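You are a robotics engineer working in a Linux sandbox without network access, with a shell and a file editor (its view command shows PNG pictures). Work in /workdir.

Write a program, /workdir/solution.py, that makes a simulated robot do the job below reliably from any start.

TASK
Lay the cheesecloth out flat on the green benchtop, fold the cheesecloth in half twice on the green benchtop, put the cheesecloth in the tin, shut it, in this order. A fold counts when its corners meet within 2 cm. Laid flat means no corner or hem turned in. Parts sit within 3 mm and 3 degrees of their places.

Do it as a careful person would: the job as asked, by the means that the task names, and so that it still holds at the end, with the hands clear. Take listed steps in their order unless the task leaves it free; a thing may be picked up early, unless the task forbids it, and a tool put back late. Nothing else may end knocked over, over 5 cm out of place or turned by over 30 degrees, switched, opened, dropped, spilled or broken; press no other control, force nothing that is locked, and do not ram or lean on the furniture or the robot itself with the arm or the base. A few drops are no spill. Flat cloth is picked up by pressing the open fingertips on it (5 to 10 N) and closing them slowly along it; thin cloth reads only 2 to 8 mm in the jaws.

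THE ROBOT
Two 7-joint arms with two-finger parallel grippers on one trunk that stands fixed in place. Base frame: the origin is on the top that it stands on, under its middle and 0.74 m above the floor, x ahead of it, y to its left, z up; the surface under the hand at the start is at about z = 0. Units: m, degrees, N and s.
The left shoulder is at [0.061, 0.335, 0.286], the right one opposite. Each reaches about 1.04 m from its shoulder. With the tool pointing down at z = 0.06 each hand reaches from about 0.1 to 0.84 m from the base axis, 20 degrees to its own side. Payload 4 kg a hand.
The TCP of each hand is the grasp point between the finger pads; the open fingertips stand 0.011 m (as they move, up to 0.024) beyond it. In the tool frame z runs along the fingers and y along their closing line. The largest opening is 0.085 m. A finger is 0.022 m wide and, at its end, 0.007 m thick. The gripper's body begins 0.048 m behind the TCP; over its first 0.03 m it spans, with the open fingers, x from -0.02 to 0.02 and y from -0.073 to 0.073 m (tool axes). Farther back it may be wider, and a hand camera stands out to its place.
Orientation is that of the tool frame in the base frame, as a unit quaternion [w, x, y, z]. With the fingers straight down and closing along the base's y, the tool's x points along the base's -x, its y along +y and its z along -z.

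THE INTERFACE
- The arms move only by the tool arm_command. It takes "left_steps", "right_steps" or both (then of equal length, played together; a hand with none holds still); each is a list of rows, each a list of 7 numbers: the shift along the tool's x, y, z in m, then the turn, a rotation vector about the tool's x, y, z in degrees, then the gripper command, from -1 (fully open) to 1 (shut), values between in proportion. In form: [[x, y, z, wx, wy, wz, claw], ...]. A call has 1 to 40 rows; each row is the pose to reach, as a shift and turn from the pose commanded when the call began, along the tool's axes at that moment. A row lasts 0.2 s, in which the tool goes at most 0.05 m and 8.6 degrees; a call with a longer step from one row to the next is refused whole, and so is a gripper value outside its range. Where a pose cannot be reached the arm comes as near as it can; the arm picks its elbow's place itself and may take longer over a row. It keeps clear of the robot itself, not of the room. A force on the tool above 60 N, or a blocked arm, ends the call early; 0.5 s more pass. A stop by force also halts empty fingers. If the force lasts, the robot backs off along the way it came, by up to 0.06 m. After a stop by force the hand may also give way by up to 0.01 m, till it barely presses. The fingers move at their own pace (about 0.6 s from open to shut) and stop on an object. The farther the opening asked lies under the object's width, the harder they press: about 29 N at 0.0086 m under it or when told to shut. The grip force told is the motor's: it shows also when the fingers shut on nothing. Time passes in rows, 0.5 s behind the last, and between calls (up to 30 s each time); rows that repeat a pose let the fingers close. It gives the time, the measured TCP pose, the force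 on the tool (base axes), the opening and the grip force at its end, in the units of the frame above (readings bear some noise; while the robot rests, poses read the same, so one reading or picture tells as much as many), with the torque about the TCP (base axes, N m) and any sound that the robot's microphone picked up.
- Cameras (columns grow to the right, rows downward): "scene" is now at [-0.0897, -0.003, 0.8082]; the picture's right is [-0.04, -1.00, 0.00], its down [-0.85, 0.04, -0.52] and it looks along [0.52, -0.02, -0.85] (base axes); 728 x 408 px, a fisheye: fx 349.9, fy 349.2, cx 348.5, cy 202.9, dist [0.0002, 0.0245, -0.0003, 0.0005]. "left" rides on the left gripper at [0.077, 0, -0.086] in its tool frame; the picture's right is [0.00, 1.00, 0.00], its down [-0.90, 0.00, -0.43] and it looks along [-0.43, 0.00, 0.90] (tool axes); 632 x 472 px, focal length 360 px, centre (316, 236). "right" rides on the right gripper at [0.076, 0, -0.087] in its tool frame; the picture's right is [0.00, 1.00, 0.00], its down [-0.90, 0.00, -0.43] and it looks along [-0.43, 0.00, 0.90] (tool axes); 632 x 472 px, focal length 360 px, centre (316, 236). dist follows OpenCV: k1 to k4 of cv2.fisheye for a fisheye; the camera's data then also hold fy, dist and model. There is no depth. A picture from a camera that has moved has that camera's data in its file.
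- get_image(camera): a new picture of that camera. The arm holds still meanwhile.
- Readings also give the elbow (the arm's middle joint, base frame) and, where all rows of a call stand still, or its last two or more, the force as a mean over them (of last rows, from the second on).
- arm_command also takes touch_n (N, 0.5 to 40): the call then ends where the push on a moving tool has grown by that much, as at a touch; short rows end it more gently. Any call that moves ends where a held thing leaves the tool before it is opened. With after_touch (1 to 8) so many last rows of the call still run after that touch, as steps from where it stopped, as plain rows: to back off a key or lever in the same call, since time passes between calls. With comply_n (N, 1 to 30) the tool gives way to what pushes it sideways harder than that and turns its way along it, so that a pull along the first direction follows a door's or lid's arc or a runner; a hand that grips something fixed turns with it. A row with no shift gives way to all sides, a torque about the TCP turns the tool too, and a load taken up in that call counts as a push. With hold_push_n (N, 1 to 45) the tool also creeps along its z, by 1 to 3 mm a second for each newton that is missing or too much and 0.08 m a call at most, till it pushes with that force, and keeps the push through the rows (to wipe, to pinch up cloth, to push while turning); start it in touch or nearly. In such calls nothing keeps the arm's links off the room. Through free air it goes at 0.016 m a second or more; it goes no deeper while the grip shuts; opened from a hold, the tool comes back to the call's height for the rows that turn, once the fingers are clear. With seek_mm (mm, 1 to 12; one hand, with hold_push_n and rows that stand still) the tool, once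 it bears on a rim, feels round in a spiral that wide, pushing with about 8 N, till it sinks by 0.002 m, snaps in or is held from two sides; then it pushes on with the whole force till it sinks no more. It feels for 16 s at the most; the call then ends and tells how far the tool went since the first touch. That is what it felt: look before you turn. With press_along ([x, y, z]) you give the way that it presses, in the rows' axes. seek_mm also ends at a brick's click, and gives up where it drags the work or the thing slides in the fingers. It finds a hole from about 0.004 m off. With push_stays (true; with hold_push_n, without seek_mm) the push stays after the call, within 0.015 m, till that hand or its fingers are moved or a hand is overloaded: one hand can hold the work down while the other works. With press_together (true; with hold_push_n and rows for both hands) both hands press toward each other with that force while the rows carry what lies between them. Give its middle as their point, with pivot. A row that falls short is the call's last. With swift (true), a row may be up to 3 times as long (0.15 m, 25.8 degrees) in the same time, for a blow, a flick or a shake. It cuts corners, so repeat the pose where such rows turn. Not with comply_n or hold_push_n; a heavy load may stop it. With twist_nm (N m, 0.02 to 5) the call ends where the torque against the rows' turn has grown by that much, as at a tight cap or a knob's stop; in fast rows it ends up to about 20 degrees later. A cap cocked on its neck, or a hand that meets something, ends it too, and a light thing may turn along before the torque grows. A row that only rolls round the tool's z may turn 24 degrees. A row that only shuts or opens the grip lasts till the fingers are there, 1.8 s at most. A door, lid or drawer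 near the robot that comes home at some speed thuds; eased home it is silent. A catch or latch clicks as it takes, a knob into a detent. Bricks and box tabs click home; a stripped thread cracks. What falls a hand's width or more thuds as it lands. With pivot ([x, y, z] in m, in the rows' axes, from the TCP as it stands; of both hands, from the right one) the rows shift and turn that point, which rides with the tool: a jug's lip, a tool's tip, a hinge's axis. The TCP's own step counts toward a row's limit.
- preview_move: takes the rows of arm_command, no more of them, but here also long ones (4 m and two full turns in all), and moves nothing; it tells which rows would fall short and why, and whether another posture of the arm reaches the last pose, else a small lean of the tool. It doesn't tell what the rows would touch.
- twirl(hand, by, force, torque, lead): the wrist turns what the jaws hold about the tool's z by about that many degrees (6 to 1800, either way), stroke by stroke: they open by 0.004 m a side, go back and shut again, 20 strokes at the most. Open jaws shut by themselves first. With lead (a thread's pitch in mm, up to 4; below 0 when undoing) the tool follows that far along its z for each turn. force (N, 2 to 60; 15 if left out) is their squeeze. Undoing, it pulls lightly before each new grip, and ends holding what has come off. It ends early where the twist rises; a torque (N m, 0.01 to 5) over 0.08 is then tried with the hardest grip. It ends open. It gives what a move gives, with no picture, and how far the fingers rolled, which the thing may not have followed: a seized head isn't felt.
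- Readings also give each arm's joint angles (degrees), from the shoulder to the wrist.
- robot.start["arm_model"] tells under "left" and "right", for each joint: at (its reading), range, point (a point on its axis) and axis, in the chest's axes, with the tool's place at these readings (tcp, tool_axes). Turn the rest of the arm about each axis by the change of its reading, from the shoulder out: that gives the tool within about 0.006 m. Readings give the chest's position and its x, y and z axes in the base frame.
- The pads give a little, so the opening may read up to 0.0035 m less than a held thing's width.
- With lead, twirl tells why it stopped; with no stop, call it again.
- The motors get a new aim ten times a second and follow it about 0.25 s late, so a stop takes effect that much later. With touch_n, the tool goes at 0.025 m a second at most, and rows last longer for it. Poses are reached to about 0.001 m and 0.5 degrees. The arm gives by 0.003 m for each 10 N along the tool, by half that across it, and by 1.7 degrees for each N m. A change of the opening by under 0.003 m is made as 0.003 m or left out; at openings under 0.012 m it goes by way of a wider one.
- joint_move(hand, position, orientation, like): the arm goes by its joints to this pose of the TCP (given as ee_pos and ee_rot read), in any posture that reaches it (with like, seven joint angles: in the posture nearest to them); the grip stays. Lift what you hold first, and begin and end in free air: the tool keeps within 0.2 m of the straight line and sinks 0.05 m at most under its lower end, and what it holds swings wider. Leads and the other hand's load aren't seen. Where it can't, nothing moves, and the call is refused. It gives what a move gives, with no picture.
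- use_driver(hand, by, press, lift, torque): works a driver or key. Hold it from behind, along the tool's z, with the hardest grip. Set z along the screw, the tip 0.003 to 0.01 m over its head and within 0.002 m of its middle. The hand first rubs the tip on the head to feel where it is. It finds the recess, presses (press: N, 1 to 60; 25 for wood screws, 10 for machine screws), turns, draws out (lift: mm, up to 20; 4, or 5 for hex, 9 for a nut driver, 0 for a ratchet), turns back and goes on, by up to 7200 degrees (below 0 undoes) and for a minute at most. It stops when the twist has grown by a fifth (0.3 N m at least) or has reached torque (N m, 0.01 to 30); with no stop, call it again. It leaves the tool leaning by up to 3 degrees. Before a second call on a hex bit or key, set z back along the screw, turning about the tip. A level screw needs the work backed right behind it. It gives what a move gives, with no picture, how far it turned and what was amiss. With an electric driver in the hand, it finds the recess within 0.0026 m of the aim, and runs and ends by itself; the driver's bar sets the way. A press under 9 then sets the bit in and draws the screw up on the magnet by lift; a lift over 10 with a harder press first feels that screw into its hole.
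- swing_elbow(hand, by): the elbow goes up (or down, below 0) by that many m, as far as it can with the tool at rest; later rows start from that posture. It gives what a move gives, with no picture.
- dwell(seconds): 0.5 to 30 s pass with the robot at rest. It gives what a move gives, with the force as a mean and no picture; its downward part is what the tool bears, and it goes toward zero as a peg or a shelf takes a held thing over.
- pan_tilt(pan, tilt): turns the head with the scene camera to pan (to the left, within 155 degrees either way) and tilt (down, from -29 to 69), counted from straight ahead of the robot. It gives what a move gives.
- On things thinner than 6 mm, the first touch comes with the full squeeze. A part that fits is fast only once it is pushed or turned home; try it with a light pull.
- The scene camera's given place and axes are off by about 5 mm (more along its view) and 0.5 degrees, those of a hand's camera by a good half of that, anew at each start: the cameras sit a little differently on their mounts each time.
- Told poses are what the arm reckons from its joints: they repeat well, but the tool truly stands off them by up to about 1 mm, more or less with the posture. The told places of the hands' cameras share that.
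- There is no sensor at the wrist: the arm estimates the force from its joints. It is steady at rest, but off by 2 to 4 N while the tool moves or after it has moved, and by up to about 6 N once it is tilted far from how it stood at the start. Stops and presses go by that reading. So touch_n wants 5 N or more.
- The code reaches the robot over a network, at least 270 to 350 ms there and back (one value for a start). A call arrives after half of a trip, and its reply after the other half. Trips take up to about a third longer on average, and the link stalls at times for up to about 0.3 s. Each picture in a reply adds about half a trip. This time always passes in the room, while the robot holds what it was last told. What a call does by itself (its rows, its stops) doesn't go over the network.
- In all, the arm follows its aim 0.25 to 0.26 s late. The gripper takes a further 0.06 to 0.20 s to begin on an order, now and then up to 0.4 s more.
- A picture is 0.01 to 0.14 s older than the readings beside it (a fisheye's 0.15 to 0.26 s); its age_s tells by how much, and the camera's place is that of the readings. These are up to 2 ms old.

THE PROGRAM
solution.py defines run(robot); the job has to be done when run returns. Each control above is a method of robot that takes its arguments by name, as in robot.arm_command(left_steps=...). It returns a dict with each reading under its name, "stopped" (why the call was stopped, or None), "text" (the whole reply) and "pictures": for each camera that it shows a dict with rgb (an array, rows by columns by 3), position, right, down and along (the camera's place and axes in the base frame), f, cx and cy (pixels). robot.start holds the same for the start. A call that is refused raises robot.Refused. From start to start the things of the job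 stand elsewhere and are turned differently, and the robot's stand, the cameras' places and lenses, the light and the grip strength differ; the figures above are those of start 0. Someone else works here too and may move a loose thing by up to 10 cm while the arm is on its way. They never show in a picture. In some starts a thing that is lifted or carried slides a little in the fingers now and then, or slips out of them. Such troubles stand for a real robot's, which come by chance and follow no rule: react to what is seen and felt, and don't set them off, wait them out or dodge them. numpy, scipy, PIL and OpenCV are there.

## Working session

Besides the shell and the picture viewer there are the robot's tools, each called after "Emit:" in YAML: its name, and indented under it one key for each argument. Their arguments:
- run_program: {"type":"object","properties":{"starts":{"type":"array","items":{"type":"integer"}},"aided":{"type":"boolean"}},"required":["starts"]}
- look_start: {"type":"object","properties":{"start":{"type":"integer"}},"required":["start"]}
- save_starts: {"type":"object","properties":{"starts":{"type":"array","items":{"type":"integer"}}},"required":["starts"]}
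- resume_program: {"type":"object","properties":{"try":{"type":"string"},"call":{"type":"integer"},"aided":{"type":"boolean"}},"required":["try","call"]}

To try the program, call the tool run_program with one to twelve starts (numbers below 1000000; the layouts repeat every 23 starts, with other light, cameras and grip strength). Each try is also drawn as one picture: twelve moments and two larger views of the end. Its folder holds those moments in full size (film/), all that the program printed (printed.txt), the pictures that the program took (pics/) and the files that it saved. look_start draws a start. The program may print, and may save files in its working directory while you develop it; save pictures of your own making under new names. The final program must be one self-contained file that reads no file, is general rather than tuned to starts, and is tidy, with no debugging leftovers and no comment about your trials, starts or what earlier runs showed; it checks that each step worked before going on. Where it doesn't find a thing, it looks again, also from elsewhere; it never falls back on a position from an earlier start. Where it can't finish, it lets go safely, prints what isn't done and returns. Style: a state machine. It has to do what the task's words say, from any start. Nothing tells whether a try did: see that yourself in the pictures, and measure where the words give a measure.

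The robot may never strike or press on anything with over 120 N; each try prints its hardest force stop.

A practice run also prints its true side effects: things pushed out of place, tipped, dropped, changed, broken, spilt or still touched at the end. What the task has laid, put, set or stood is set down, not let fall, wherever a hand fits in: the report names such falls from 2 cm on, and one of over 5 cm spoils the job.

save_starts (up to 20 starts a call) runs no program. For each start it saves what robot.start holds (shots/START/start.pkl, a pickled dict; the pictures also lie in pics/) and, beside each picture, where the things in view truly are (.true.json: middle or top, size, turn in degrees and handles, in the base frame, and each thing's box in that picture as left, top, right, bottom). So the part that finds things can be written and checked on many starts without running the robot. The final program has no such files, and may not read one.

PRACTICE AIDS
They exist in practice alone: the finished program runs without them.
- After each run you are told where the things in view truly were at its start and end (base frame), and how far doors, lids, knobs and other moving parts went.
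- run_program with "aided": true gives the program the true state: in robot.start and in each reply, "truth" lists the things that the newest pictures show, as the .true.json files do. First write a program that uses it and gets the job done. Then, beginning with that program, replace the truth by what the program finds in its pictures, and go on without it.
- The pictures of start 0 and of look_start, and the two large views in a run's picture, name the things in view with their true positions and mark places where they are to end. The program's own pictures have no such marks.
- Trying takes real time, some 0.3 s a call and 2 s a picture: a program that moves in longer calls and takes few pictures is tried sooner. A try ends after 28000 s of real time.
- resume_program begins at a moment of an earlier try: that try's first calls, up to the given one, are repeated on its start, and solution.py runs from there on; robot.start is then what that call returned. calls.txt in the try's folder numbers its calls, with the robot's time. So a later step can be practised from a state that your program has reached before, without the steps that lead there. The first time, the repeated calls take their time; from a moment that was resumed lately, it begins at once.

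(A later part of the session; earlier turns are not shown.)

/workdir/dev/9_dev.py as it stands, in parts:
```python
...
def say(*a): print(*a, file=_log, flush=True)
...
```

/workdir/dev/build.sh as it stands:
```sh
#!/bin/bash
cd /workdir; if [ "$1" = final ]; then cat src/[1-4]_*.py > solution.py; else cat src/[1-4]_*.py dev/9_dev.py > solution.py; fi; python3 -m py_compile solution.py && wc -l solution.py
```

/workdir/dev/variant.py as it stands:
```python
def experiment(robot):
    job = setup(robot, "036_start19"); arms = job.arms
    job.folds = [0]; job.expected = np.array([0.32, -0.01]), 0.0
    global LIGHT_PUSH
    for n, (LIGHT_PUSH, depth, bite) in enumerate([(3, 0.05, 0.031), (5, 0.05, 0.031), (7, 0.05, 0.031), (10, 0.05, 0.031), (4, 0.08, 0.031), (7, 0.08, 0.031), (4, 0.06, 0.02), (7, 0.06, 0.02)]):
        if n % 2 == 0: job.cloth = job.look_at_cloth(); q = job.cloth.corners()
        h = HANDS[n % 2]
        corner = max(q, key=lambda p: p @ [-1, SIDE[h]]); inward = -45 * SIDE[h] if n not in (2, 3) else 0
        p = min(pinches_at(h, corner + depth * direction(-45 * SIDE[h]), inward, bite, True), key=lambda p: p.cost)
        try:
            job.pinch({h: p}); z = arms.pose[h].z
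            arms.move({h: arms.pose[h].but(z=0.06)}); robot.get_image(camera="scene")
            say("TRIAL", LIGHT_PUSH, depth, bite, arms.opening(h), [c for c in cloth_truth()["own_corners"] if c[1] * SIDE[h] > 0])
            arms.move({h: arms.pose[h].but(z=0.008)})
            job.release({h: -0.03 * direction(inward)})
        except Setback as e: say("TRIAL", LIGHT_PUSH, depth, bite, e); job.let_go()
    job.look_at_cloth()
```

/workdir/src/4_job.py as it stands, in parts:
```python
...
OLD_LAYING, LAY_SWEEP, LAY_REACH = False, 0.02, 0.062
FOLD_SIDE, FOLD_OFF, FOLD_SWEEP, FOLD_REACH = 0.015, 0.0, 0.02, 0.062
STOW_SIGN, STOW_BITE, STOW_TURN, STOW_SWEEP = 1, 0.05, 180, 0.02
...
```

```bash
cd /workdir; cat src/4_job.py | head -420
```

```text
# ---------------------------------------------------------------- the job

FLAT, HALF = (0.333, 0.368), (0.162, 0.186)
EMPTY = 0.0006
STEPS = ("lay the cloth flat", "fold it once", "fold it again", "put it in the tin", "shut the tin")


class Job:
    """The state machine: each state is a method that returns the next one, or None at the end."""

    VISITS = {"survey": 6, "make_room": 6, "inspect": 24, "spread": 9, "iron": 8, "fold_once": 3, "fold_again": 3,
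              "stow": 2, "check_tin": 12, "take_out": 5, "bring_lid": 16, "shut": 10, "check_lid": 10, "finish": 2}

    def __init__(self, robot):
        self.robot = robot
        self.arms = Arms(robot)
        self.eyes = Eyes(robot, self.arms)
        self.dice = np.random.default_rng(0)
        self.visits = Counter()
        self.done = 0
        self.folds = []
        self.place = self.cloth = self.corners = self.expected = None
        self.flaws, self.ironings = [], 0
        self.last_held, self.held_a_hem = None, False
        self.best_area, self.stalls = 0.0, 0

    def run(self):
        state = self.survey
        while state:
            name = state.__name__
            self.visits[name] += 1
            try:
                if self.visits[name] > self.VISITS[name]:
                    raise Stuck(f"'{name}' was tried too often")
                state = state()
            except (Setback, self.robot.Refused) as trouble:
                print(f"{name}: {trouble}")
                self.let_go()
                state = self.after(trouble)
            except Stuck as trouble:
                self.let_go()
                print(f"Stopped, as {trouble}. Not done: {', '.join(STEPS[self.done:])}.")
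                return

    def after(self, trouble):
        """The state that looks at things anew after a setback."""
        if isinstance(trouble, Lost) or (self.place is None and self.done < 4):
            return self.survey
        return self.bring_lid if self.done >= 4 else self.inspect

    # ------------------------------------------------------------ states

    def survey(self):
        eyes = self.eyes
        eyes.survey()
        if self.done >= 4:
            return self.bring_lid
        self.place, self.cloth = None, eyes.search_cloth()
        if eyes.hand is None:
            eyes.calibrate()
        eyes.tin, _ = eyes.measure(eyes.tin, False, eyes.hand)
        return self.make_room

    def make_room(self):
        """Choose where to spread the cloth, and move the lid aside if it lies there."""
        eyes = self.eyes
        heap = [bounding_rectangle(self.cloth.outline)] if self.cloth else []
        for place in workplaces(eyes)[::2]:
            free = clearance(place.outline(), eyes.lid.outline()) > LID_ROOM
            move = None if free else lid_move(eyes, [square(place.centre, place.yaw, CLOTH + 2 * LID_ROOM), *heap])
            if free or move:
                if move:
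                    self.move_lid(*move, heap)
                self.place = place
                self.expected = (self.cloth.centre, place.yaw) if self.cloth else None
                return self.inspect
        raise Stuck("there is no room to lay the cloth flat")

    def inspect(self):
        """Look at the cloth and choose the step that its shape calls for."""
        cloth = self.cloth = self.look_at_cloth()
        if cloth is None:
            return self.check_tin
        shapes = ((FLAT, FLAT, self.fold_once), (FLAT, HALF, self.fold_again), (HALF, HALF, self.stow))
        for count, (long_side, short_side, state) in enumerate(shapes[:len(self.folds) + 1]):
            self.corners = cloth.shaped(long_side, short_side)
            if self.corners is None or depth_inside(self.eyes.bench, self.corners).min() < 0:
                continue
            self.folds = self.folds[:count]
            self.flaws = cloth.flaws(self.corners)
            if not self.flaws:
                self.done, self.best_area = count + 1, 0.0
                return state
            if self.ironings < 2:
                return self.iron
        self.folds, self.done = [], 0
        return self.spread

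    def spread(self):
        """Hang the cloth up by two tips and lay it down; tips that were hidden come out that way.

        Chance has the more say in the choice of tips the longer the cloth has not come out any wider.
        """
        self.stalls = 0 if self.cloth.area > self.best_area + 0.008 else self.stalls + 1
        self.best_area, self.ironings = max(self.best_area, self.cloth.area), 0
        layered = 0.36 < self.cloth.area / CLOTH ** 2 < 0.62

        def was_held(tip):
            return self.last_held is not None and np.linalg.norm(self.last_held - tip.xy, axis=1).min() < 0.07

        def bias(start, end):
            known = (-1.0 if self.held_a_hem else 1.5) if was_held(start) and was_held(end) else 0.0
            return known + 0.1 * min(self.stalls, 4) * self.dice.standard_normal()

        def top_only(tip):
            if was_held(tip):
                return layered and self.held_a_hem
            return layered and self.stalls > 0 and 65 < tip.opening < 130 and self.dice.random() < 0.7

        grip = best_hem_grip(self.cloth, self.place, self.eyes, bias, top_only)
        self.expected, self.last_held, self.held_a_hem = (self.place.centre, self.place.yaw), None, False
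        if grip is None or self.stalls % 6 == 5:
            self.pull_out(*self.single_pinch())
        else:
            self.pinch(grip[0])
            self.lay(grip[1])
        return self.inspect

    def iron(self):
        """Stroke turned corners and hems outward."""
        self.ironings += 1
        for edge, outward in self.flaws:
            options = [(stroke.cost + length(edge - SHOULDER[hand][:2]), hand, stroke) for hand in HANDS
                       for stroke in strokes_at(hand, edge, outward, 0.072) if stroke.cost < 1 and fingers_fit(stroke, self.eyes)]
            if options:
                _, hand, stroke = min(options, key=lambda option: option[0])
                self.approach({hand: stroke.pose.but(xy=stroke.anchor, gap=0.0)})
                self.stroke({hand: stroke})
        return self.inspect

    def fold_once(self):
        """Both hands carry one hem over to the opposite one, best the way that the cloth was laid."""
        share = FOLD_SIDE / CLOTH
        options = [self.fold_option(k, dict(zip(hands, (share, 1 - share))), BITE)
                   for k in range(4) for hands in (HANDS, HANDS[::-1])]
        return self.fold([replace(fold, cost=fold.cost + (1 - fold.across @ direction(self.place.yaw)) ** 0.5)
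                          for fold in options], 0.10, 0.006)

    def fold_again(self):
        """One hand carries a short side over to the other, toward the tin if it can."""
        options = [self.fold_option(k, {hand: 0.5 + FOLD_OFF * np.sign((b - a) @ self.folds[0])}, 0.034)
                   for k, (a, b) in enumerate(sides(self.corners)) if length(b - a) < 0.75 * CLOTH for hand in HANDS]
        return self.fold([replace(fold, cost=fold.cost + abs(length(fold.centre - SHOULDER[self.eyes.hand][:2]) - 0.45))
                          for fold in options], 0.05, 0.010)

    def stow(self):
        """Hang the packet up by a corner and draw it down into the tin, along the tin's diagonal."""
        eyes, arms, hand = self.eyes, self.arms, self.eyes.hand
        centre = self.corners.mean(axis=0)
        corner = max(self.corners, key=lambda point: STOW_SIGN * (point - centre) @ sum(self.folds))
        inward, half, bite = heading(centre - corner), CLOTH / 2 / math.sqrt(2), STOW_BITE
        options = []
        for pinch, k in itertools.product(pinches_at(hand, corner + bite * direction(inward), inward, bite), range(4)):
            way = eyes.tin.yaw + 45 + 90 * k
            turn = wrap(way + STOW_TURN - inward)
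            path = [eased(hand, Pose(eyes.tin.centre + ahead * direction(way), z, pinch.pose.yaw + turn, 0.0), z < 0.1)
                    for ahead, z in ((0.01 - half, 0.30), (0.01 - half, 0.23), (0.05 - half, 0.16), (0.0, 0.087),
                                     (half - bite - 0.01, 0.03), (half - bite + 0.005, 0.014))]
            cost = pinch.cost ** 2 + max(cost for cost, _ in path) ** 2 + abs(turn) / 1000
            options.append((cost, pinch, [pose for _, pose in path], direction(way)))
        _, pinch, path, way = min(options, key=lambda option: option[0])
        self.pinch({hand: pinch})
        held = arms.pose[hand].but(lean=(0.0, 0.0))
        self.carry(Leg({hand: held.shifted(0.04 * direction(inward), z=0.15)}, 0.02),
                   Leg({hand: eased(hand, held.shifted(0.1 * direction(inward), z=0.30), False)[1]}, 0.02),
                   Leg({hand: path[0]}, 0.025, arc=True), Leg({hand: path[0]}, rows=3))
        self.carry(*(Leg({hand: pose}, 0.015) for pose in path[1:]))
        self.release([hand], STOW_SWEEP * way, 0.07)
        return self.check_tin

    def check_tin(self):
        """See whether the folded cloth lies inside the tin."""
        eyes = self.eyes
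        eyes.tin, view = eyes.measure(eyes.tin, False, eyes.hand)
        self.cloth = find_cloth_in_tin(view, eyes.tin)
        outside = eyes.cloth_in(view, eyes.tin.centre, 0.22, 0.001)
        if self.cloth is None or outside is not None:
            self.expected = None
            return self.inspect
        if len(self.folds) == 2 and self.cloth.area > 0.8 * CLOTH ** 2 / 4:
            self.done = 4
            return self.bring_lid
        return self.take_out

    def take_out(self):
        """The cloth lies in the tin, but not folded: back onto the benchtop with it."""
        self.folds, self.done, self.best_area = [], 0, 0.0
        hand, tin = self.eyes.hand, self.eyes.tin
        anchor = tin.centre + (self.cloth.centre - tin.centre) * min(1.0, 0.06 / length(self.cloth.centre - tin.centre))
        self.expected = self.place.centre, self.place.yaw
        self.pull_out(hand, min(pinches_at(hand, anchor, tin.yaw, top_only=True), key=lambda pinch: pinch.cost))
        return self.inspect

    def bring_lid(self):
        """Get the lid onto the benchtop within reach of the hand at the tin."""
        eyes = self.eyes
        on_tin = clearance(eyes.lid.outline(), eyes.tin.outline()) < 0.005
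        if not on_tin and lid_grip(eyes.hand, eyes.lid, self.seat())[0] < 0.6 + 0.05 * self.visits["bring_lid"]:
            return self.shut
        move = lid_move(eyes, [], eyes.hand)
        if move is None:
            raise Stuck("the lid is out of reach")
        self.move_lid(*move, [])
        return self.check_tin if on_tin else self.bring_lid

    def shut(self):
        """Measure the tin and the lid with the same camera, and lower the one into the other."""
        eyes, hand = self.eyes, self.eyes.hand
        eyes.tin, _ = eyes.measure(eyes.tin, False, hand)
        eyes.lid, _ = eyes.measure(eyes.lid, True, hand)
        if lid_grip(hand, eyes.lid, self.seat())[0] > 1.5:
            return self.bring_lid
        self.carry_lid(hand, self.seat(), TIN_RIM + 0.01)
        return self.check_lid

    def check_lid(self):
        """See whether the lid sits level, low and square in the tin."""
        eyes, seat = self.eyes, self.seat()
        lid = eyes.lid = eyes.measure(eyes.lid, True, eyes.hand)[0]
        if (length(lid.centre - seat.centre) > 0.008 or abs(wrap(lid.yaw - seat.yaw, 90)) > 3
                or lid.z > seat.z + 0.0035 or lid.tilt() > 1.2):
            raise Setback("the lid does not sit in the tin")
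        self.done = 5
        return self.finish

    def finish(self):
        with suppress(Setback):
            self.arms.travel({hand: rest_pose(hand) for hand in HANDS})
        print("Done: the cloth is folded twice and lies in the shut tin.")

    # ------------------------------------------------------------ handling the cloth

    def look_at_cloth(self):
        """The cloth as a hand camera sees it from above, or None where it is not on the benchtop."""
        eyes, cloth = self.eyes, None
        for attempt in range(4):
            if self.expected is None:
                cloth = eyes.search_cloth()
                if cloth is None:
                    return None
                self.expected = cloth.centre, self.place.yaw
            centre, yaw = self.expected
            height = (0.6, 0.5, 0.42)[len(self.folds)] if attempt == 0 else 0.62
            view = eyes.look_down(centre, height, yaw, 180.0)
            if eyes.boxes_moved(view):
                raise Lost("the tin or the lid has moved")
            cloth = eyes.cloth_in(view, centre, 0.36, 0.001)
            if cloth and (cloth.whole or attempt >= 2):
                return cloth
            if cloth:
                a, b, c, _ = bounding_rectangle(cloth.outline)
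                self.expected = (a + c) / 2, heading(min(b - a, c - b, key=length))
            else:
                self.expected = None
        return cloth

    def approach(self, poses):
        """Bring these hands over their poses, and the other one out of the way."""
        idle = {hand: rest_pose(hand) for hand in HANDS if hand not in poses}
        self.arms.travel({**idle, **{hand: pose.but(z=0.065) for hand, pose in poses.items()}})

    def pinch(self, pinches):
        """Press the open fingers on the cloth, close them along it, and make sure that they hold it."""
        arms = self.arms
        self.approach({hand: pinch.pose for hand, pinch in pinches.items()})
        arms.move({hand: pinch.pose.but(z=0.006) for hand, pinch in pinches.items()}, touch=14)
        if max(arms.pose[hand].z for hand in pinches) > 0.035:
            raise Setback("the fingers met something above the cloth")
        push = 5 if any(pinch.top_only for pinch in pinches.values()) else 14
        arms.send([arms.all(pinches)] * 4, hold_push_n=push)
        arms.send([{hand: arms.pose[hand].shifted((pinch.anchor - pinch.pose.xy) * share, gap=pinch.pose.gap * (1 - share))
                    for hand, pinch in pinches.items()} for share in (0.25, 0.5, 0.75, 1.0, 1.0)], hold_push_n=push)
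        arms.lift(pinches, 0.02)
        if min(map(arms.opening, pinches)) < EMPTY:
            raise Setback("the fingers closed on nothing")

    def carry(self, *legs):
        """Move with a load, which must stay in the fingers."""
        hands = {hand for leg in legs for hand in leg.poses}
        if not self.arms.move(*legs, watch=True) or min(map(self.arms.opening, hands)) < EMPTY:
            raise Setback("the load slipped out of the fingers")

    def release(self, hands, sweep, height=0.04):
        """Open the fingers and tip the pleat that they held outward."""
        opened = self.arms.all(hands, gap=0.03)
        swept = {hand: pose.shifted(sweep) for hand, pose in opened.items()}
        self.arms.move(Leg(opened, rows=2), Leg(swept, 0.008), {hand: pose.but(z=height) for hand, pose in swept.items()})

    def put_down(self, hands, outward, bite, sweep, reach):
        """Let go of a hem that reaches outward from the fingers by the bite, and iron it."""
        strokes = {}
        for hand in hands:
            pose = self.arms.pose[hand]
            options = strokes_at(hand, pose.xy + (bite + 0.2 * sweep) * outward, heading(outward), reach)
            stroke = min(options, key=lambda option: abs(option.pose.yaw - pose.yaw))
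            if reach and abs(stroke.pose.yaw - pose.yaw) < 45 and stroke.cost < 1 and fingers_fit(stroke, self.eyes):
                strokes[hand] = stroke
        self.release(hands, sweep * outward)
        if strokes:
            self.stroke(strokes)

    def stroke(self, strokes):
        """Press the shut fingers on the cloth and open them so that only the outer one moves."""
        arms = self.arms
        shut = {hand: stroke.pose.but(xy=stroke.anchor, gap=0.0) for hand, stroke in strokes.items()}
        arms.move(Leg({hand: pose.but(z=0.04) for hand, pose in shut.items()}, rows=3),
                  Leg({hand: pose.but(z=0.007) for hand, pose in shut.items()}, 0.015))
        arms.send([arms.all(strokes)] * 4, hold_push_n=8)
        arms.send([{hand: arms.pose[hand].shifted((stroke.pose.xy - stroke.anchor) * share, gap=stroke.pose.gap * share,
                                                  z=arms.pose[hand].z - retreat(stroke.pose.gap * share))
                    for hand, stroke in strokes.items()} for share in (*np.linspace(0.125, 1, 8), 1.0)], hold_push_n=8)
        arms.lift(strokes, 0.04)

    def lay(self, yaws):
        """Hang the cloth up, draw it taut between the hands, and lay it down away from the robot."""
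        arms, place = self.arms, self.place

        def poses(span, stage):
            return {hand: place.holding(hand, span, yaws[hand], stage)[1] for hand in HANDS}

        def held_span():
            return length(arms.pose["left"].xy - arms.pose["right"].xy)

        top = place.stages()[0]
        room = min(clearance(place.outline(), box.outline()) for box in (self.eyes.tin, self.eyes.lid))
        widest = next((span for span in np.arange(min(WIDEST_HOLD, CLOTH + 2 * room - 0.06), CLOTH, -0.02)
                       if all(place.holding(hand, span, yaws[hand], top)[0] < 0.8 for hand in HANDS)), CLOTH)
        hang = poses(np.clip(held_span() - 0.008, NARROWEST_HOLD, widest), top)
        self.carry(Leg({hand: between(arms.pose[hand], hang[hand], 0.15).but(z=0.13) for hand in HANDS}, 0.025),
                   Leg(hang, 0.03))
        span = widest if arms.move(Leg(poses(widest, top), 0.004), touch=6) else held_span() - 0.006
        a_hem = span < CLOTH - 0.005
        self.carry(*(Leg(poses(span, stage), 0.025 if stage[0] else 0.01)
                     for stage in place.stages(HEM_DROP if a_hem else DIAGONAL_DROP)))
        self.last_held = None if a_hem else np.array([arms.pose[hand].xy for hand in HANDS])
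        self.put_down(HANDS, direction(place.yaw), BITE, LAY_SWEEP, LAY_REACH if a_hem else 0)

    def single_pinch(self):
        """A hand and a good tip for it alone, or else the middle of the cloth."""
        options = [(pinch.cost - tip.merit + 0.2 * self.dice.standard_normal(), hand, pinch) for tip in self.cloth.tips()
                   for hand in HANDS for pinch in tip_pinches(hand, tip, 0, self.stalls % 2 == 1)]
        options += [(pinch.cost + 2, hand, pinch) for hand in HANDS for inward in (0, 90)
                    for pinch in pinches_at(hand, self.cloth.centre, inward, top_only=True)]
        options = [option for option in options if option[2].cost < 1.2 and fingers_fit(option[2], self.eyes)]
        if not options:
            raise Stuck("the cloth is out of reach")
        return min(options, key=lambda option: option[0])[1:]

    def pull_out(self, hand, pinch):
        """Hang the cloth up by one point and trail it slantwise over the workplace."""
        self.pinch({hand: pinch})
        middle = easiest_yaw(hand, self.place.centre)
        yaw = float(np.clip(pinch.pose.yaw, middle - 90, middle + 90))
        path = [eased(hand, Pose(self.place.point(ahead, SIDE[hand] * left), z, yaw, 0.0), z < 0.1)[1]
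                for ahead, left, z in ((-0.13, -0.15, 0.40), (0.0, 0.0, 0.2), (0.1, 0.13, 0.04), (0.12, 0.15, 0.008))]
        self.carry(Leg({hand: eased(hand, self.arms.pose[hand].but(z=0.3, lean=(0.0, 0.0)), False)[1]}, 0.03),
                   Leg({hand: path[0]}, 0.03, arc=True), *(Leg({hand: pose}, 0.025) for pose in path[1:]))
        self.release([hand], 0.02 * direction(self.place.yaw))

    def fold_option(self, side, spots, bite):
        """The fold that carries that side of the cloth over to the opposite one."""
        lifted, targets = self.corners[[side, (side + 1) % 4]], self.corners[[(side + 3) % 4, (side + 2) % 4]]
        return Fold(*fold_grips(lifted, targets, spots, bite, self.eyes), bite, targets,
                    across=unit(targets.mean(axis=0) - lifted.mean(axis=0)),
                    centre=0.25 * lifted.mean(axis=0) + 0.75 * targets.mean(axis=0))

    def fold(self, options, height, rest):
        """Carry the pinched hem over in a low arc, and let it go at the height of the layers under it."""
        fold = min(options, key=lambda option: option.cost)
        if fold.cost == math.inf:
            self.folds, self.done = [], 0
            return self.spread
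        self.pinch(fold.pinches)
        self.folds.append(fold.across)
        self.expected, self.ironings = (fold.centre, heading(fold.across)), 0
        self.last_held, self.held_a_hem = fold.targets, len(self.folds) == 1
        start = self.arms.all(fold.pinches)
        self.carry(*(Leg({hand: between(start[hand], fold.goals[hand], share).but(z=z) for hand in start}, step)
                     for share, z, step in ((0.03, 0.02, 0.01), (0.2, 0.7 * height, 0.02), (0.5, height, 0.02),
                                            (0.8, 0.6 * height, 0.02), (0.97, rest + 0.014, 0.02), (1.0, rest, 0.007))))
        self.put_down(fold.pinches, fold.across, fold.bite, FOLD_SWEEP, FOLD_REACH)
        return self.inspect

    # ------------------------------------------------------------ handling the lid

    def seat(self):
        """The lid as it lies in the shut tin."""
        return replace(self.eyes.tin, size=LID, z=TIN_RIM + LID_PLATE - LID_PLUG, slope=(0.0, 0.0))

    def move_lid(self, hand, spot, obstacles):
        """Put the lid on a free spot, carrying it no higher than the things on the way demand."""
        eyes = self.eyes
        eyes.lid, _ = eyes.measure(eyes.lid, True, hand)
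        _, start, end = lid_grip(hand, eyes.lid, spot)
        way = [between(start, end, share, SHOULDER[hand][:2]) for share in np.linspace(0, 1, 15)]
        free = all(clearance(square(pose.xy, eyes.lid.yaw + pose.yaw - start.yaw, LID), other) > 0.005
                   for pose in way for other in (eyes.tin.outline(), *obstacles))
        self.carry_lid(hand, spot, 0.015 if free else 0.075)

    def carry_lid(self, hand, goal, height):
        """Take the lid by its knob, carry it with its underside at that height, and set it down at the goal."""
        arms, eyes = self.arms, self.eyes
        _, start, end = lid_grip(hand, eyes.lid, goal)
        arms.travel({hand: start.but(z=start.z + 0.042)})
        if not arms.move({hand: start}, touch=14):
            raise Setback("the fingers met something at the knob")
        arms.move(Leg({hand: start.but(gap=KNOB + 0.01)}), Leg({hand: start.but(gap=0.0)}, rows=2))
        if abs(arms.opening(hand) - KNOB) > 0.004:
```

```bash
cd /workdir; cat src/4_job.py | tail -n +421; cat dev/9_dev.py
```

```text
            raise Setback("the knob is not between the fingers")
        start, end = start.but(gap=0.0), end.but(gap=0.0)
        above = max(end.z - goal.z + LID_PLATE + height, start.z + 0.012)
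        try:
            self.carry(Leg({hand: start.but(z=above)}, 0.015), Leg({hand: end.but(z=above)}, 0.025, arc=True),
                       Leg({hand: end.but(z=min(above, end.z + 0.014))}, 0.015, rows=3))
        except Setback:
            eyes.lid = replace(eyes.lid, centre=arms.pose[hand].xy, yaw=eyes.lid.yaw + arms.pose[hand].yaw - start.yaw)
            raise
        eyes.lid = goal
        arms.move(Leg({hand: end.but(z=end.z - 0.001)}, 0.003), touch=20)
        self.open_and_rise([hand], 0.075, 0.1)

    # ------------------------------------------------------------ letting go

    def open_and_rise(self, hands, gap, by):
        self.arms.move(Leg(self.arms.all(hands, gap=gap), rows=2), within=1.0)
        self.arms.lift(hands, by)

    def let_go(self):
        """Lower whatever the hands hold until it rests, open them and lift them clear."""
        arms = self.arms
        try:
            for hand in HANDS:
                if arms.gap[hand] == 0 and arms.opening(hand) > EMPTY and arms.pose[hand].z > 0.015:
                    arms.move({hand: arms.pose[hand].but(z=min(arms.pose[hand].z, 0.12))}, within=1.0)
                    arms.move({hand: arms.pose[hand].but(z=0.012)}, touch=14, within=1.0)
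            for hand in HANDS:
                if arms.pose[hand].z < 0.13 or arms.gap[hand] == 0:
                    self.open_and_rise([hand], max(arms.gap[hand], arms.opening(hand) + 0.03), max(0.0, 0.13 - arms.pose[hand].z))
        except (Setback, self.robot.Refused) as trouble:
            print(f"letting go: {trouble}")


OLD_LAYING, LAY_SWEEP, LAY_REACH = False, 0.02, 0.062
FOLD_SIDE, FOLD_OFF, FOLD_SWEEP, FOLD_REACH = 0.015, 0.0, 0.02, 0.062
STOW_SIGN, STOW_BITE, STOW_TURN, STOW_SWEEP = 1, 0.05, 180, 0.02


def run(robot):
    Job(robot).run()


# ================================================================ development only
import os, time, traceback, json, pickle
_log = open("log.txt", "w")
def say(*a): print(*a, file=_log, flush=True)
def _r(a, n=3): return np.round(np.asarray(a, float), n).tolist()
def claim(name):
    for i in range(1000):
        try: os.mkdir('/tmp/claim_%s_%d' % (name, i)); return i
        except FileExistsError: pass
class Spy:
    def __init__(s, robot): s.r = robot; s.start = robot.start; s.Refused = robot.Refused; s.truth = {}; s.t = 0; s.n = 0; s.keep(robot.start)
    def keep(s, r):
        s.t = r.get("t", s.t)
        for a in r.get("truth", []) or []: s.truth[a["name"]] = a
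    def __getattr__(s, name):
        def call(**k):
            try: r = getattr(s.r, name)(**k)
            except s.Refused as e: say("    REFUSED", name, k.get("hand"), e); raise
            s.keep(r); s.n += 1
            if name == "arm_command":
                hs = [h for h in HANDS if h + "_steps" in k]
                say("    #%d t=%.1f rows=%d" % (s.n, r["t"], len(k[hs[0] + "_steps"])), {a: b for a, b in k.items() if "steps" not in a} or "", (r["stopped"] or "")[:70],
                    *[(h[0], _r(r[h + "_ee_pos"]), _r(r[h + "_force"], 0), r[h + "_opening"], [round(r[h + "_joint angles"][q]) for q in (0, 1, 2)]) for h in hs], *[l[:200] for l in r["text"].split("\n") if "out of reach" in l or "short" in l])
            else: say("    #%d" % s.n, name, {a: _r(b) if isinstance(b, list) else b for a, b in k.items()})
            return r
        return call
def cloth_truth():
    c = SPY.truth.get("cheesecloth")
    return c and {k: c.get(k) for k in ("own_corners", "lies_open", "top_z")}
def wrap_method(cls, name, before=None, after=None):
    old = getattr(cls, name)
    def new(self, *a, **k):
        if before: before(self, *a, **k)
        r = old(self, *a, **k)
        if after: after(self, r, *a, **k)
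        return r
    new.__name__ = name; setattr(cls, name, new)
_shots = [0]
def draw_cloth(cloth, tag, marks=()):
    im = np.exp(np.dstack([cloth.seen.light + cloth.seen.not_red - cloth.seen.not_blue, cloth.seen.light + cloth.seen.not_red + 0.27, cloth.seen.light])) * 90
    im = np.ascontiguousarray(np.uint8(np.clip(im * cloth.seen.valid[..., None], 0, 255))); g = cloth.grid
    pt = lambda p: tuple(map(int, g.cells(p)))
    for t in cloth.tips()[:8]: cv2.circle(im, pt(t.xy), int(4 + 8 * max(0, t.merit)), (0, 255, 255), 1)
    c = cloth_truth()
    for p in (c["own_corners"] if c else []): cv2.drawMarker(im, pt(p[:2]), (0, 0, 255), cv2.MARKER_CROSS, 9, 1)
    for h, p in marks:
        d = direction(p.inward) * p.pose.gap / 2; cv2.line(im, pt(p.pose.xy - d), pt(p.pose.xy + d), (255, 0, 0) if h == "left" else (255, 255, 0), 3)
    im = np.ascontiguousarray(im[::-1, ::-1].transpose(1, 0, 2)); k = (len(im) - 560) // 2
    cv2.imwrite("v%02d_%s.png" % (_shots[0], tag), im[k:-k, k:-k] if k > 0 else im)
def describe(cloth):
    try:
        q = cloth.corners()
        say("  SHAPE area %.4f whole %s sides %s blunt %s wavy %.4f creases %d corners %s" % (cloth.area, cloth.whole, _r([length(b - a) for a, b in sides(q)], 4), _r(cloth.blunting(q)), cloth.waviness(q), len(cloth.creases(0.006)), _r(q)))
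    except Exception as e: say("  SHAPE area %.4f" % cloth.area, e)
    say("  TRUE", json.dumps(cloth_truth()))
def after_look(job, cloth):
    _shots[0] += 1
    if cloth:
        describe(cloth); draw_cloth(cloth, "cloth")
        pickle.dump(dict(outline=cloth.outline, truth=cloth_truth(), bench=job.eyes.bench, tin=vars(job.eyes.tin), lid=vars(job.eyes.lid), place=vars(job.place), folds=job.folds,
                         origin=cloth.grid.origin, step=cloth.grid.step, values=np.float16(cloth.seen.values), valid=cloth.seen.valid), open("c%02d.pkl" % _shots[0], "wb"))
def after_measure(eyes, r, box, is_lid, hand):
    b = r[0]; t = SPY.truth.get("blue tin lid" if is_lid else "tin")
    say("  BOX", "lid" if is_lid else "tin", hand, _r(b.centre, 4), "z %.4f tilt %.2f" % (b.z, b.tilt()), t and ("err", _r((b.centre - t["centre"][:2]) * 1000, 1), round(wrap(b.yaw - t["yaw"], 90), 2), "true", t["centre"], t.get("tilt")))
def after_tin(job, r):
    _shots[0] += 1
    if job.cloth: describe(job.cloth); draw_cloth(job.cloth, "tin")
for _n in Job.VISITS: wrap_method(Job, _n, before=lambda job, _n=_n: say("STATE", _n, "t=%.1f" % SPY.t, "real=%.0f" % (time.time() - T0)))
wrap_method(Job, "look_at_cloth", after=after_look)
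wrap_method(Job, "check_tin", after=after_tin)
wrap_method(Job, "pinch", before=lambda job, p: (draw_cloth(job.cloth, "cloth", p.items()), say("  PINCH", [(h, _r(x.anchor), round(x.inward), round(x.pose.yaw), _r(x.pose.lean, 0), round(x.cost, 2), x.top_only) for h, x in p.items()])))
wrap_method(Job, "release", before=lambda job, *a: say("  HELD", json.dumps(cloth_truth())))
wrap_method(Job, "make_room", after=lambda job, r: say("  PLACE", job.place, "bench", _r(job.eyes.bench), "mount", {h: _r(m, 4) for h, m in job.eyes.mount.items()}, "lid", job.eyes.lid, SPY.truth.get("green benchtop")))
wrap_method(Eyes, "measure", after=after_measure)
_print = print
def print(*a, **k):
    if "file" not in k: say("PRINT", *a)
    else: _print(*a, **k)
def run(robot):
    global SPY, T0
    SPY, T0 = Spy(robot), time.time()
    exec(open("/workdir/dev/variant.py").read(), globals())
    try: globals().get("experiment", lambda r: Job(r).run())(SPY)
    except Exception: say("CRASH", traceback.format_exc())
    say("END t=%.1f real=%.0f" % (SPY.t, time.time() - T0), json.dumps(cloth_truth()), SPY.truth.get("blue tin lid"), SPY.truth.get("tin"))
def setup(robot, run):
    """A job as it stood in that earlier try, from its log."""
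    text = open("/workdir/runs/%s/log.txt" % run).read(); line = [l for l in text.split("\n") if "PLACE" in l][-1]
    job = Job(robot); e = job.eyes; array = np.array
    job.place = eval(re.search(r"Workplace\(.*?run_up=[\d.]+\)", line).group(0)); e.bench = np.array(eval(re.search(r"bench (\[\[.*?\]\])", line).group(1)))
    e.mount = {h: np.array(m) for h, m in eval(re.search(r"mount (\{.*?\})", line).group(1)).items()}; e.hand = list(e.mount)[0]
    e.lid = eval(re.search(r"lid (Box\(.*?slope=.*?\)\))", line).group(1))
    t = [a for a in json.load(open("/workdir/shots/%d/pics/000_scene.true.json" % (int(run.split("start")[1]) % 23)))["things"] if a["name"] == "tin"][0]
    e.tin = Box(np.array(t["centre"][:2]), t["yaw"], TIN, TIN_RIM); job.expected = job.place.centre, job.place.yaw
    return job
```

```bash
cd /workdir; cat dev/sum.py dev/spr.py dev/seq.py; cat > dev/variant.py <<'E'
import random
_rng = random.Random()
def _vary(name, **choices):
    old = getattr(Job, name)
    def new(self, *a, **k):
        picked = {n: _rng.choice(c) for n, c in choices.items()}
        keep = {n: globals()[n] for n in picked}
        globals().update(picked); say("  VARY", name, picked)
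        try: return old(self, *a, **k)
        finally: globals().update(keep)
    new.__name__ = name; setattr(Job, name, new)
_vary("lay", OLD_LAYING=[False, False, True], LAY_REACH=[0, 0.062, 0.062])
_vary("fold_once", FOLD_REACH=[0, 0.062])
_vary("fold_again", FOLD_REACH=[0, 0.062], FOLD_OFF=[0, 0, 0.2])
_vary("stow", STOW_SIGN=[1, -1])
E
dev/build.sh
```

```text
import sys, glob, re, json
import numpy as np
for d in sorted(glob.glob('/workdir/runs/%s_*'%sys.argv[1]), key=lambda s:int(s.split('start')[-1])):
    out=[]
    for l in open(d+'/log.txt'):
        if l.startswith('STATE'):
            n=l.split()[1]
            if n not in('inspect',): out.append(n)
        elif l.startswith('  TRUE'):
            t=json.loads(l[7:])
            if t:
                c=np.array(t['own_corners']); sp=max(np.linalg.norm(a-b) for a in c for b in c); sx=max(np.linalg.norm((a-b)[:2]) for a in c for b in c)
                pr=sorted(np.linalg.norm(c[i]-c[j]) for i in range(4) for j in range(i))
                out.append('[%d%%'%(t['lies_open']*100)+(' K%.0f/%.0f'%(sp*1000,sx*1000) if sp<0.08 else ' p%.0f,%.0f'%(pr[0]*1000,pr[1]*1000) if pr[1]<0.07 and t['lies_open']>0.4 else '')+']')
        elif l.startswith('PRINT'): out.append('<'+l[6:].strip()[:75]+'>')
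        elif l.startswith('CRASH'): out.append('CRASH')
        elif l.startswith('END'): out.append(' '.join(l.split()[1:3]))
    print(d.split('start')[-1]+':',' '.join(out))
import sys, glob, re, json, numpy as np
np_=np
for d in sorted(glob.glob('/workdir/runs/%s_*'%sys.argv[1]), key=lambda s:int(s.split('start')[-1])):
    L=open(d+'/log.txt').read().split('\n'); true=None; n=0
    for i,l in enumerate(L):
        if l.startswith('  TRUE'): true=json.loads(l[7:]); n+=1
        if l.startswith('STATE spread'):
            j=i+1; pin=None; held=None; op=None; span=None; nxt=None; msg=''
            while j<len(L) and not L[j].startswith('  TRUE') and not L[j].startswith('END'):
                m=L[j]
                if m.startswith('  PINCH'): pin=eval(m[8:])
                if 'hold_push' in m and 'rows=5' in m: op=re.findall(r'\], ([\d.]+)\)',L[j+1])
                if "'touch_n': 6" in m:
                    p=[eval(x) for x in re.findall(r"'[lr]', (\[[^\]]*\])",m)]; span=(np.linalg.norm(np.subtract(*p)),'stopped' in m)
                if m.startswith('  HELD'): held=json.loads(m[7:]); hp=[eval(x) for x in re.findall(r"'[lr]', (\[[^\]]*\])",L[j-1])]
                if m.startswith('PRINT'): msg=m[13:45]
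                j+=1
            if j<len(L) and L[j].startswith('  TRUE'): nxt=json.loads(L[j][7:])
            if not pin: continue
            c=np.array(true['own_corners'])[:,:2]; s=''
            for k,p in enumerate(pin):
                dist=np.linalg.norm(c-p[1],axis=1); near=[f'{q}@{dist[q]*1000:.0f}' for q in np.argsort(dist) if dist[q]<0.075]
                h=''
                if held:
                    dd=np.linalg.norm(np.array(held['own_corners'])[:,:2]-hp[k][:2],axis=1); h=','.join(f'{q}@{dd[q]*1000:.0f}' for q in np.argsort(dd) if dd[q]<0.075)
                s+=f" | {p[0][0]}{'T' if p[-1] else ' '} {','.join(near):16s} o={op[k] if op else '-':6s} held {h:16s}"
            print(f"{d.split('start')[-1]:>3}:{n:02d} {true['lies_open']:.2f}->{nxt['lies_open'] if nxt else 0:.2f}{s} {'%.3f%s'%(span[0],'*' if span[1] else ' ') if span else ''} {msg}")
import sys, cv2, numpy as np, glob
# seq.py run cell ncols starts...
run=sys.argv[1]; W=int(sys.argv[2]); N=int(sys.argv[3]); rows=[]
for s in sys.argv[4:]:
    fs=sorted(glob.glob(f'/workdir/runs/{run}_start{s}/v*.png'))
    for k0 in range(0,len(fs),N):
        row=np.zeros((W,W*N,3),np.uint8)
        for k,f in enumerate(fs[k0:k0+N]):
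            im=cv2.resize(cv2.imread(f),(W,W),interpolation=cv2.INTER_AREA); cv2.putText(im,s+':'+f.split('/')[-1][1:3],(3,14),0,0.45,(0,255,255),1); row[:,k*W:(k+1)*W]=im
        rows.append(row)
cv2.imwrite('/tmp/m.png',np.vstack(rows))
1734 solution.py
```

Emit:
run_program:
  starts: [0,1,2,3,4,5,6,7,8,9,10,11]
  aided: true

```text
start 0: the program ran to its end; ended at 686 s after 264 calls; force stops 0; side effects: none; picture: runs/042_start0/film.png
truly, at the start (base frame, m): cheesecloth middle [0.363, -0.005, 0.021], its own corners [[0.33, -0.099, 0.001], [0.294, 0.02, 0.001], [0.263, 0.051, 0.03], [0.48, -0.039, 0.001]], 25% lying open; green benchtop top [0.28, -0.05, 0.0], turned -90.0 degrees; cloth tin top [0.351, 0.32, 0.004], turned 64.0 degrees; tin middle [0.351, 0.32, 0.023], turned 64.0 degrees; blue tin lid middle [0.354, -0.369, 0.022], turned -25.0 degrees
truly, at the end (base frame, m): cheesecloth middle [0.504, -0.086, 0.006], its own corners [[0.573, 0.139, 0.013], [0.489, -0.126, 0.001], [0.558, -0.161, 0.015], [0.304, -0.067, 0.014]], 56% lying open; green benchtop top [0.28, -0.05, 0.0], turned -90.0 degrees; cloth tin top [0.351, 0.32, 0.004], turned 64.0 degrees; tin middle [0.351, 0.32, 0.023], turned 64.0 degrees; blue tin lid middle [0.361, -0.459, 0.022], turned 0.0 degrees

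start 1: the program ran to its end; ended at 383 s after 141 calls; force stops 0; side effects: none; picture: runs/042_start1/film.png
truly, at the start (base frame, m): cheesecloth middle [0.416, -0.023, 0.02], its own corners [[0.339, -0.086, 0.001], [0.355, 0.043, 0.001], [0.379, 0.076, 0.038], [0.511, -0.107, 0.001]], 27% lying open; green benchtop top [0.28, -0.05, 0.0], turned -90.0 degrees; cloth tin top [0.3, 0.342, 0.004], turned -75.0 degrees; tin middle [0.3, 0.342, 0.023], turned -75.0 degrees; blue tin lid middle [0.43, -0.336, 0.022], turned 11.0 degrees
truly, at the end (base frame, m): green benchtop top [0.28, -0.05, 0.0], turned -90.0 degrees; cloth tin top [0.301, 0.341, 0.004], turned -75.0 degrees; tin middle [0.301, 0.341, 0.023], turned -75.0 degrees; blue tin lid middle [0.301, 0.34, 0.059], turned 15.0 degrees

start 2: the program ran to its end; ended at 459 s after 152 calls; force stops 0; side effects: none; picture: runs/042_start2/film.png
truly, at the start (base frame, m): cheesecloth middle [0.336, 0.224, 0.02], its own corners [[0.254, 0.161, 0.001], [0.264, 0.288, 0.001], [0.283, 0.318, 0.037], [0.417, 0.129, 0.001]], 28% lying open; green benchtop top [0.18, 0.25, 0.0], turned -90.0 degrees; cloth tin top [0.262, 0.541, 0.004], turned -98.0 degrees; tin middle [0.262, 0.541, 0.023], turned -98.0 degrees; blue tin lid middle [0.224, -0.03, 0.022], turned 95.0 degrees
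truly, at the end (base frame, m): green benchtop top [0.18, 0.25, 0.0], turned -90.0 degrees; cloth tin top [0.262, 0.541, 0.004], turned -98.0 degrees; tin middle [0.262, 0.541, 0.023], turned -98.0 degrees; blue tin lid middle [0.262, 0.541, 0.059], turned 82.0 degrees

start 3: the program ran to its end; ended at 628 s after 229 calls; force stops 0; side effects: none; picture: runs/042_start3/film.png
truly, at the start (base frame, m): cheesecloth middle [0.419, 0.119, 0.02], its own corners [[0.321, 0.127, 0.001], [0.421, 0.192, 0.001], [0.472, 0.219, 0.04], [0.395, -0.003, 0.001]], 26% lying open; green benchtop top [0.304, 0.191, 0.0], turned -135.0 degrees; cloth tin top [0.625, 0.396, 0.004], turned -166.0 degrees; tin middle [0.625, 0.396, 0.023], turned -166.0 degrees; blue tin lid middle [0.193, -0.098, 0.022], turned 140.0 degrees
truly, at the end (base frame, m): cheesecloth middle [0.235, -0.081, 0.016], its own corners [[0.316, -0.19, 0.006], [0.189, -0.111, 0.007], [0.21, -0.116, 0.007], [0.321, -0.18, 0.017]], 23% lying open; green benchtop top [0.304, 0.191, 0.0], turned -135.0 degrees; cloth tin top [0.625, 0.396, 0.004], turned -166.0 degrees; tin middle [0.625, 0.396, 0.023], turned -166.0 degrees; blue tin lid middle [0.524, 0.707, 0.022], turned 135.0 degrees

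start 4: the program ran to its end; ended at 766 s after 287 calls; force stops 0; side effects: none; picture: runs/042_start4/film.png
truly, at the start (base frame, m): cheesecloth middle [0.474, -0.049, 0.021], its own corners [[0.415, -0.137, 0.001], [0.412, -0.01, 0.001], [0.412, 0.079, 0.007], [0.553, -0.136, 0.002]], 29% lying open; green benchtop top [0.28, -0.05, 0.0], turned -90.0 degrees; cloth tin top [0.433, 0.358, 0.004], turned 179.0 degrees; tin middle [0.433, 0.358, 0.023], turned 179.0 degrees; blue tin lid middle [0.324, -0.34, 0.022], turned 112.0 degrees
truly, at the end (base frame, m): cheesecloth middle [0.432, 0.361, 0.009], its own corners [[0.511, 0.434, 0.024], [0.506, 0.437, 0.011], [0.51, 0.437, 0.011], [0.512, 0.434, 0.013]], 26% lying open; green benchtop top [0.28, -0.05, 0.0], turned -90.0 degrees; tin middle [0.433, 0.358, 0.023], turned 179.0 degrees; blue tin lid middle [0.323, -0.414, 0.022], turned 90.0 degrees

start 5: the program ran to its end; ended at 440 s after 147 calls; force stops 0; side effects: none; picture: runs/042_start5/film.png
truly, at the start (base frame, m): cheesecloth middle [0.413, 0.042, 0.019], its own corners [[0.349, -0.036, 0.001], [0.357, 0.082, 0.001], [0.363, 0.103, 0.026], [0.517, -0.047, 0.001]], 27% lying open; green benchtop top [0.23, 0.0, 0.0], turned -90.0 degrees; cloth tin top [0.345, 0.309, 0.004], turned 10.0 degrees; tin middle [0.345, 0.309, 0.023], turned 10.0 degrees; blue tin lid middle [0.323, -0.327, 0.022], turned 78.0 degrees
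truly, at the end (base frame, m): cheesecloth middle [0.422, -0.066, 0.003], its own corners [[0.607, -0.226, 0.002], [0.543, 0.095, 0.001], [0.228, 0.088, 0.002], [0.329, -0.238, 0.011]], 85% lying open; green benchtop top [0.23, 0.0, 0.0], turned -90.0 degrees; cloth tin top [0.345, 0.309, 0.004], turned 10.0 degrees; tin middle [0.345, 0.309, 0.023], turned 10.0 degrees; blue tin lid middle [0.32, -0.449, 0.022], turned 90.0 degrees

start 6: the program ran to its end; ended at 326 s after 119 calls; force stops 0; side effects: none; picture: runs/042_start6/film.png
truly, at the start (base frame, m): cheesecloth middle [0.412, -0.067, 0.022], its own corners [[0.345, -0.144, 0.001], [0.352, -0.025, 0.001], [0.364, 0.033, 0.038], [0.54, -0.143, 0.002]], 29% lying open; green benchtop top [0.28, -0.05, 0.0], turned -90.0 degrees; cloth tin top [0.417, 0.288, 0.004], turned 81.0 degrees; tin middle [0.417, 0.288, 0.023], turned 81.0 degrees; blue tin lid middle [0.353, -0.403, 0.022], turned -30.0 degrees
truly, at the end (base frame, m): green benchtop top [0.28, -0.05, 0.0], turned -90.0 degrees; tin middle [0.417, 0.288, 0.023], turned 81.0 degrees; blue tin lid middle [0.417, 0.287, 0.059], turned -8.0 degrees

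start 7: the program ran to its end; ended at 485 s after 169 calls; force stops 0; side effects: none; picture: runs/042_start7/film.png
truly, at the start (base frame, m): cheesecloth middle [0.356, -0.048, 0.021], its own corners [[0.264, -0.091, 0.001], [0.32, 0.015, 0.002], [0.35, 0.002, 0.007], [0.423, -0.158, 0.003]], 27% lying open; green benchtop top [0.18, -0.05, 0.0], turned -90.0 degrees; cloth tin top [0.307, 0.31, 0.004], turned 176.0 degrees; tin middle [0.307, 0.31, 0.023], turned 176.0 degrees; blue tin lid middle [0.326, -0.388, 0.022], turned -131.0 degrees
truly, at the end (base frame, m): cheesecloth middle [0.381, -0.046, 0.004], its own corners [[0.543, 0.125, -0.005], [0.541, -0.194, -0.008], [0.206, -0.213, 0.001], [0.26, 0.123, 0.001]], 85% lying open; green benchtop top [0.18, -0.05, 0.0], turned -90.0 degrees; cloth tin top [0.307, 0.31, 0.004], turned 176.0 degrees; tin middle [0.307, 0.31, 0.023], turned 176.0 degrees; blue tin lid middle [0.338, -0.433, 0.022], turned -90.0 degrees

start 8: the program ran to its end; ended at 427 s after 156 calls; force stops 0; side effects: none; picture: runs/042_start8/film.png
truly, at the start (base frame, m): cheesecloth middle [0.412, 0.101, 0.019], its own corners [[0.308, 0.094, 0.001], [0.407, 0.176, 0.001], [0.436, 0.22, 0.019], [0.42, -0.017, 0.001]], 28% lying open; green benchtop top [0.304, 0.191, 0.0], turned -135.0 degrees; cloth tin top [0.646, 0.325, 0.004], turned 158.0 degrees; tin middle [0.646, 0.325, 0.023], turned 158.0 degrees; blue tin lid middle [0.222, -0.107, 0.022], turned 41.0 degrees
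truly, at the end (base frame, m): green benchtop top [0.304, 0.191, 0.0], turned -135.0 degrees; tin middle [0.646, 0.325, 0.023], turned 158.0 degrees; blue tin lid middle [0.646, 0.325, 0.059], turned 68.0 degrees

start 9: the program ran to its end; ended at 399 s after 144 calls; force stops 0; side effects: none; picture: runs/042_start9/film.png
truly, at the start (base frame, m): cheesecloth middle [0.466, -0.089, 0.02], its own corners [[0.385, -0.145, 0.001], [0.417, -0.026, 0.001], [0.441, 0.015, 0.042], [0.51, -0.183, 0.001]], 24% lying open; green benchtop top [0.28, -0.05, 0.0], turned -90.0 degrees; cloth tin top [0.42, 0.331, 0.004], turned 64.0 degrees; tin middle [0.42, 0.331, 0.023], turned 64.0 degrees; blue tin lid middle [0.35, -0.44, 0.022], turned -51.0 degrees
truly, at the end (base frame, m): green benchtop top [0.28, -0.05, 0.0], turned -90.0 degrees; tin middle [0.42, 0.329, 0.023], turned 63.0 degrees; blue tin lid middle [0.419, 0.328, 0.059], turned -117.0 degrees

start 10: the program ran to its end; ended at 623 s after 225 calls; force stops 0; side effects: none; picture: runs/042_start10/film.png
truly, at the start (base frame, m): cheesecloth middle [0.435, 0.119, 0.02], its own corners [[0.332, 0.121, 0.001], [0.426, 0.202, 0.001], [0.478, 0.223, 0.049], [0.409, 0.016, 0.015]], 26% lying open; green benchtop top [0.304, 0.191, 0.0], turned -135.0 degrees; cloth tin top [0.648, 0.409, 0.004], turned 9.0 degrees; tin middle [0.648, 0.409, 0.023], turned 9.0 degrees; blue tin lid middle [0.201, -0.156, 0.022], turned -42.0 degrees
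truly, at the end (base frame, m): cheesecloth middle [0.376, 0.046, 0.002], its own corners [[0.363, -0.19, 0.015], [0.603, 0.038, 0.01], [0.409, 0.271, 0.001], [0.148, 0.031, 0.001]], 92% lying open; green benchtop top [0.304, 0.191, 0.0], turned -135.0 degrees; cloth tin top [0.648, 0.409, 0.004], turned 9.0 degrees; tin middle [0.648, 0.409, 0.023], turned 9.0 degrees; blue tin lid middle [0.537, 0.731, 0.022], turned -41.0 degrees

start 11: the program ran to its end; ended at 619 s after 227 calls; force stops 0; side effects: none; picture: runs/042_start11/film.png
truly, at the start (base frame, m): cheesecloth middle [0.429, 0.009, 0.021], its own corners [[0.347, -0.05, 0.001], [0.359, 0.076, 0.001], [0.39, 0.068, 0.042], [0.477, -0.09, 0.001]], 24% lying open; green benchtop top [0.28, -0.05, 0.0], turned -90.0 degrees; cloth tin top [0.39, 0.426, 0.004], turned 6.0 degrees; tin middle [0.39, 0.426, 0.023], turned 6.0 degrees; blue tin lid middle [0.314, -0.289, 0.022], turned -175.0 degrees
truly, at the end (base frame, m): green benchtop top [0.28, -0.05, 0.0], turned -90.0 degrees; tin middle [0.39, 0.426, 0.023], turned 6.0 degrees; blue tin lid middle [0.391, 0.426, 0.059], turned -174.0 degrees
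```

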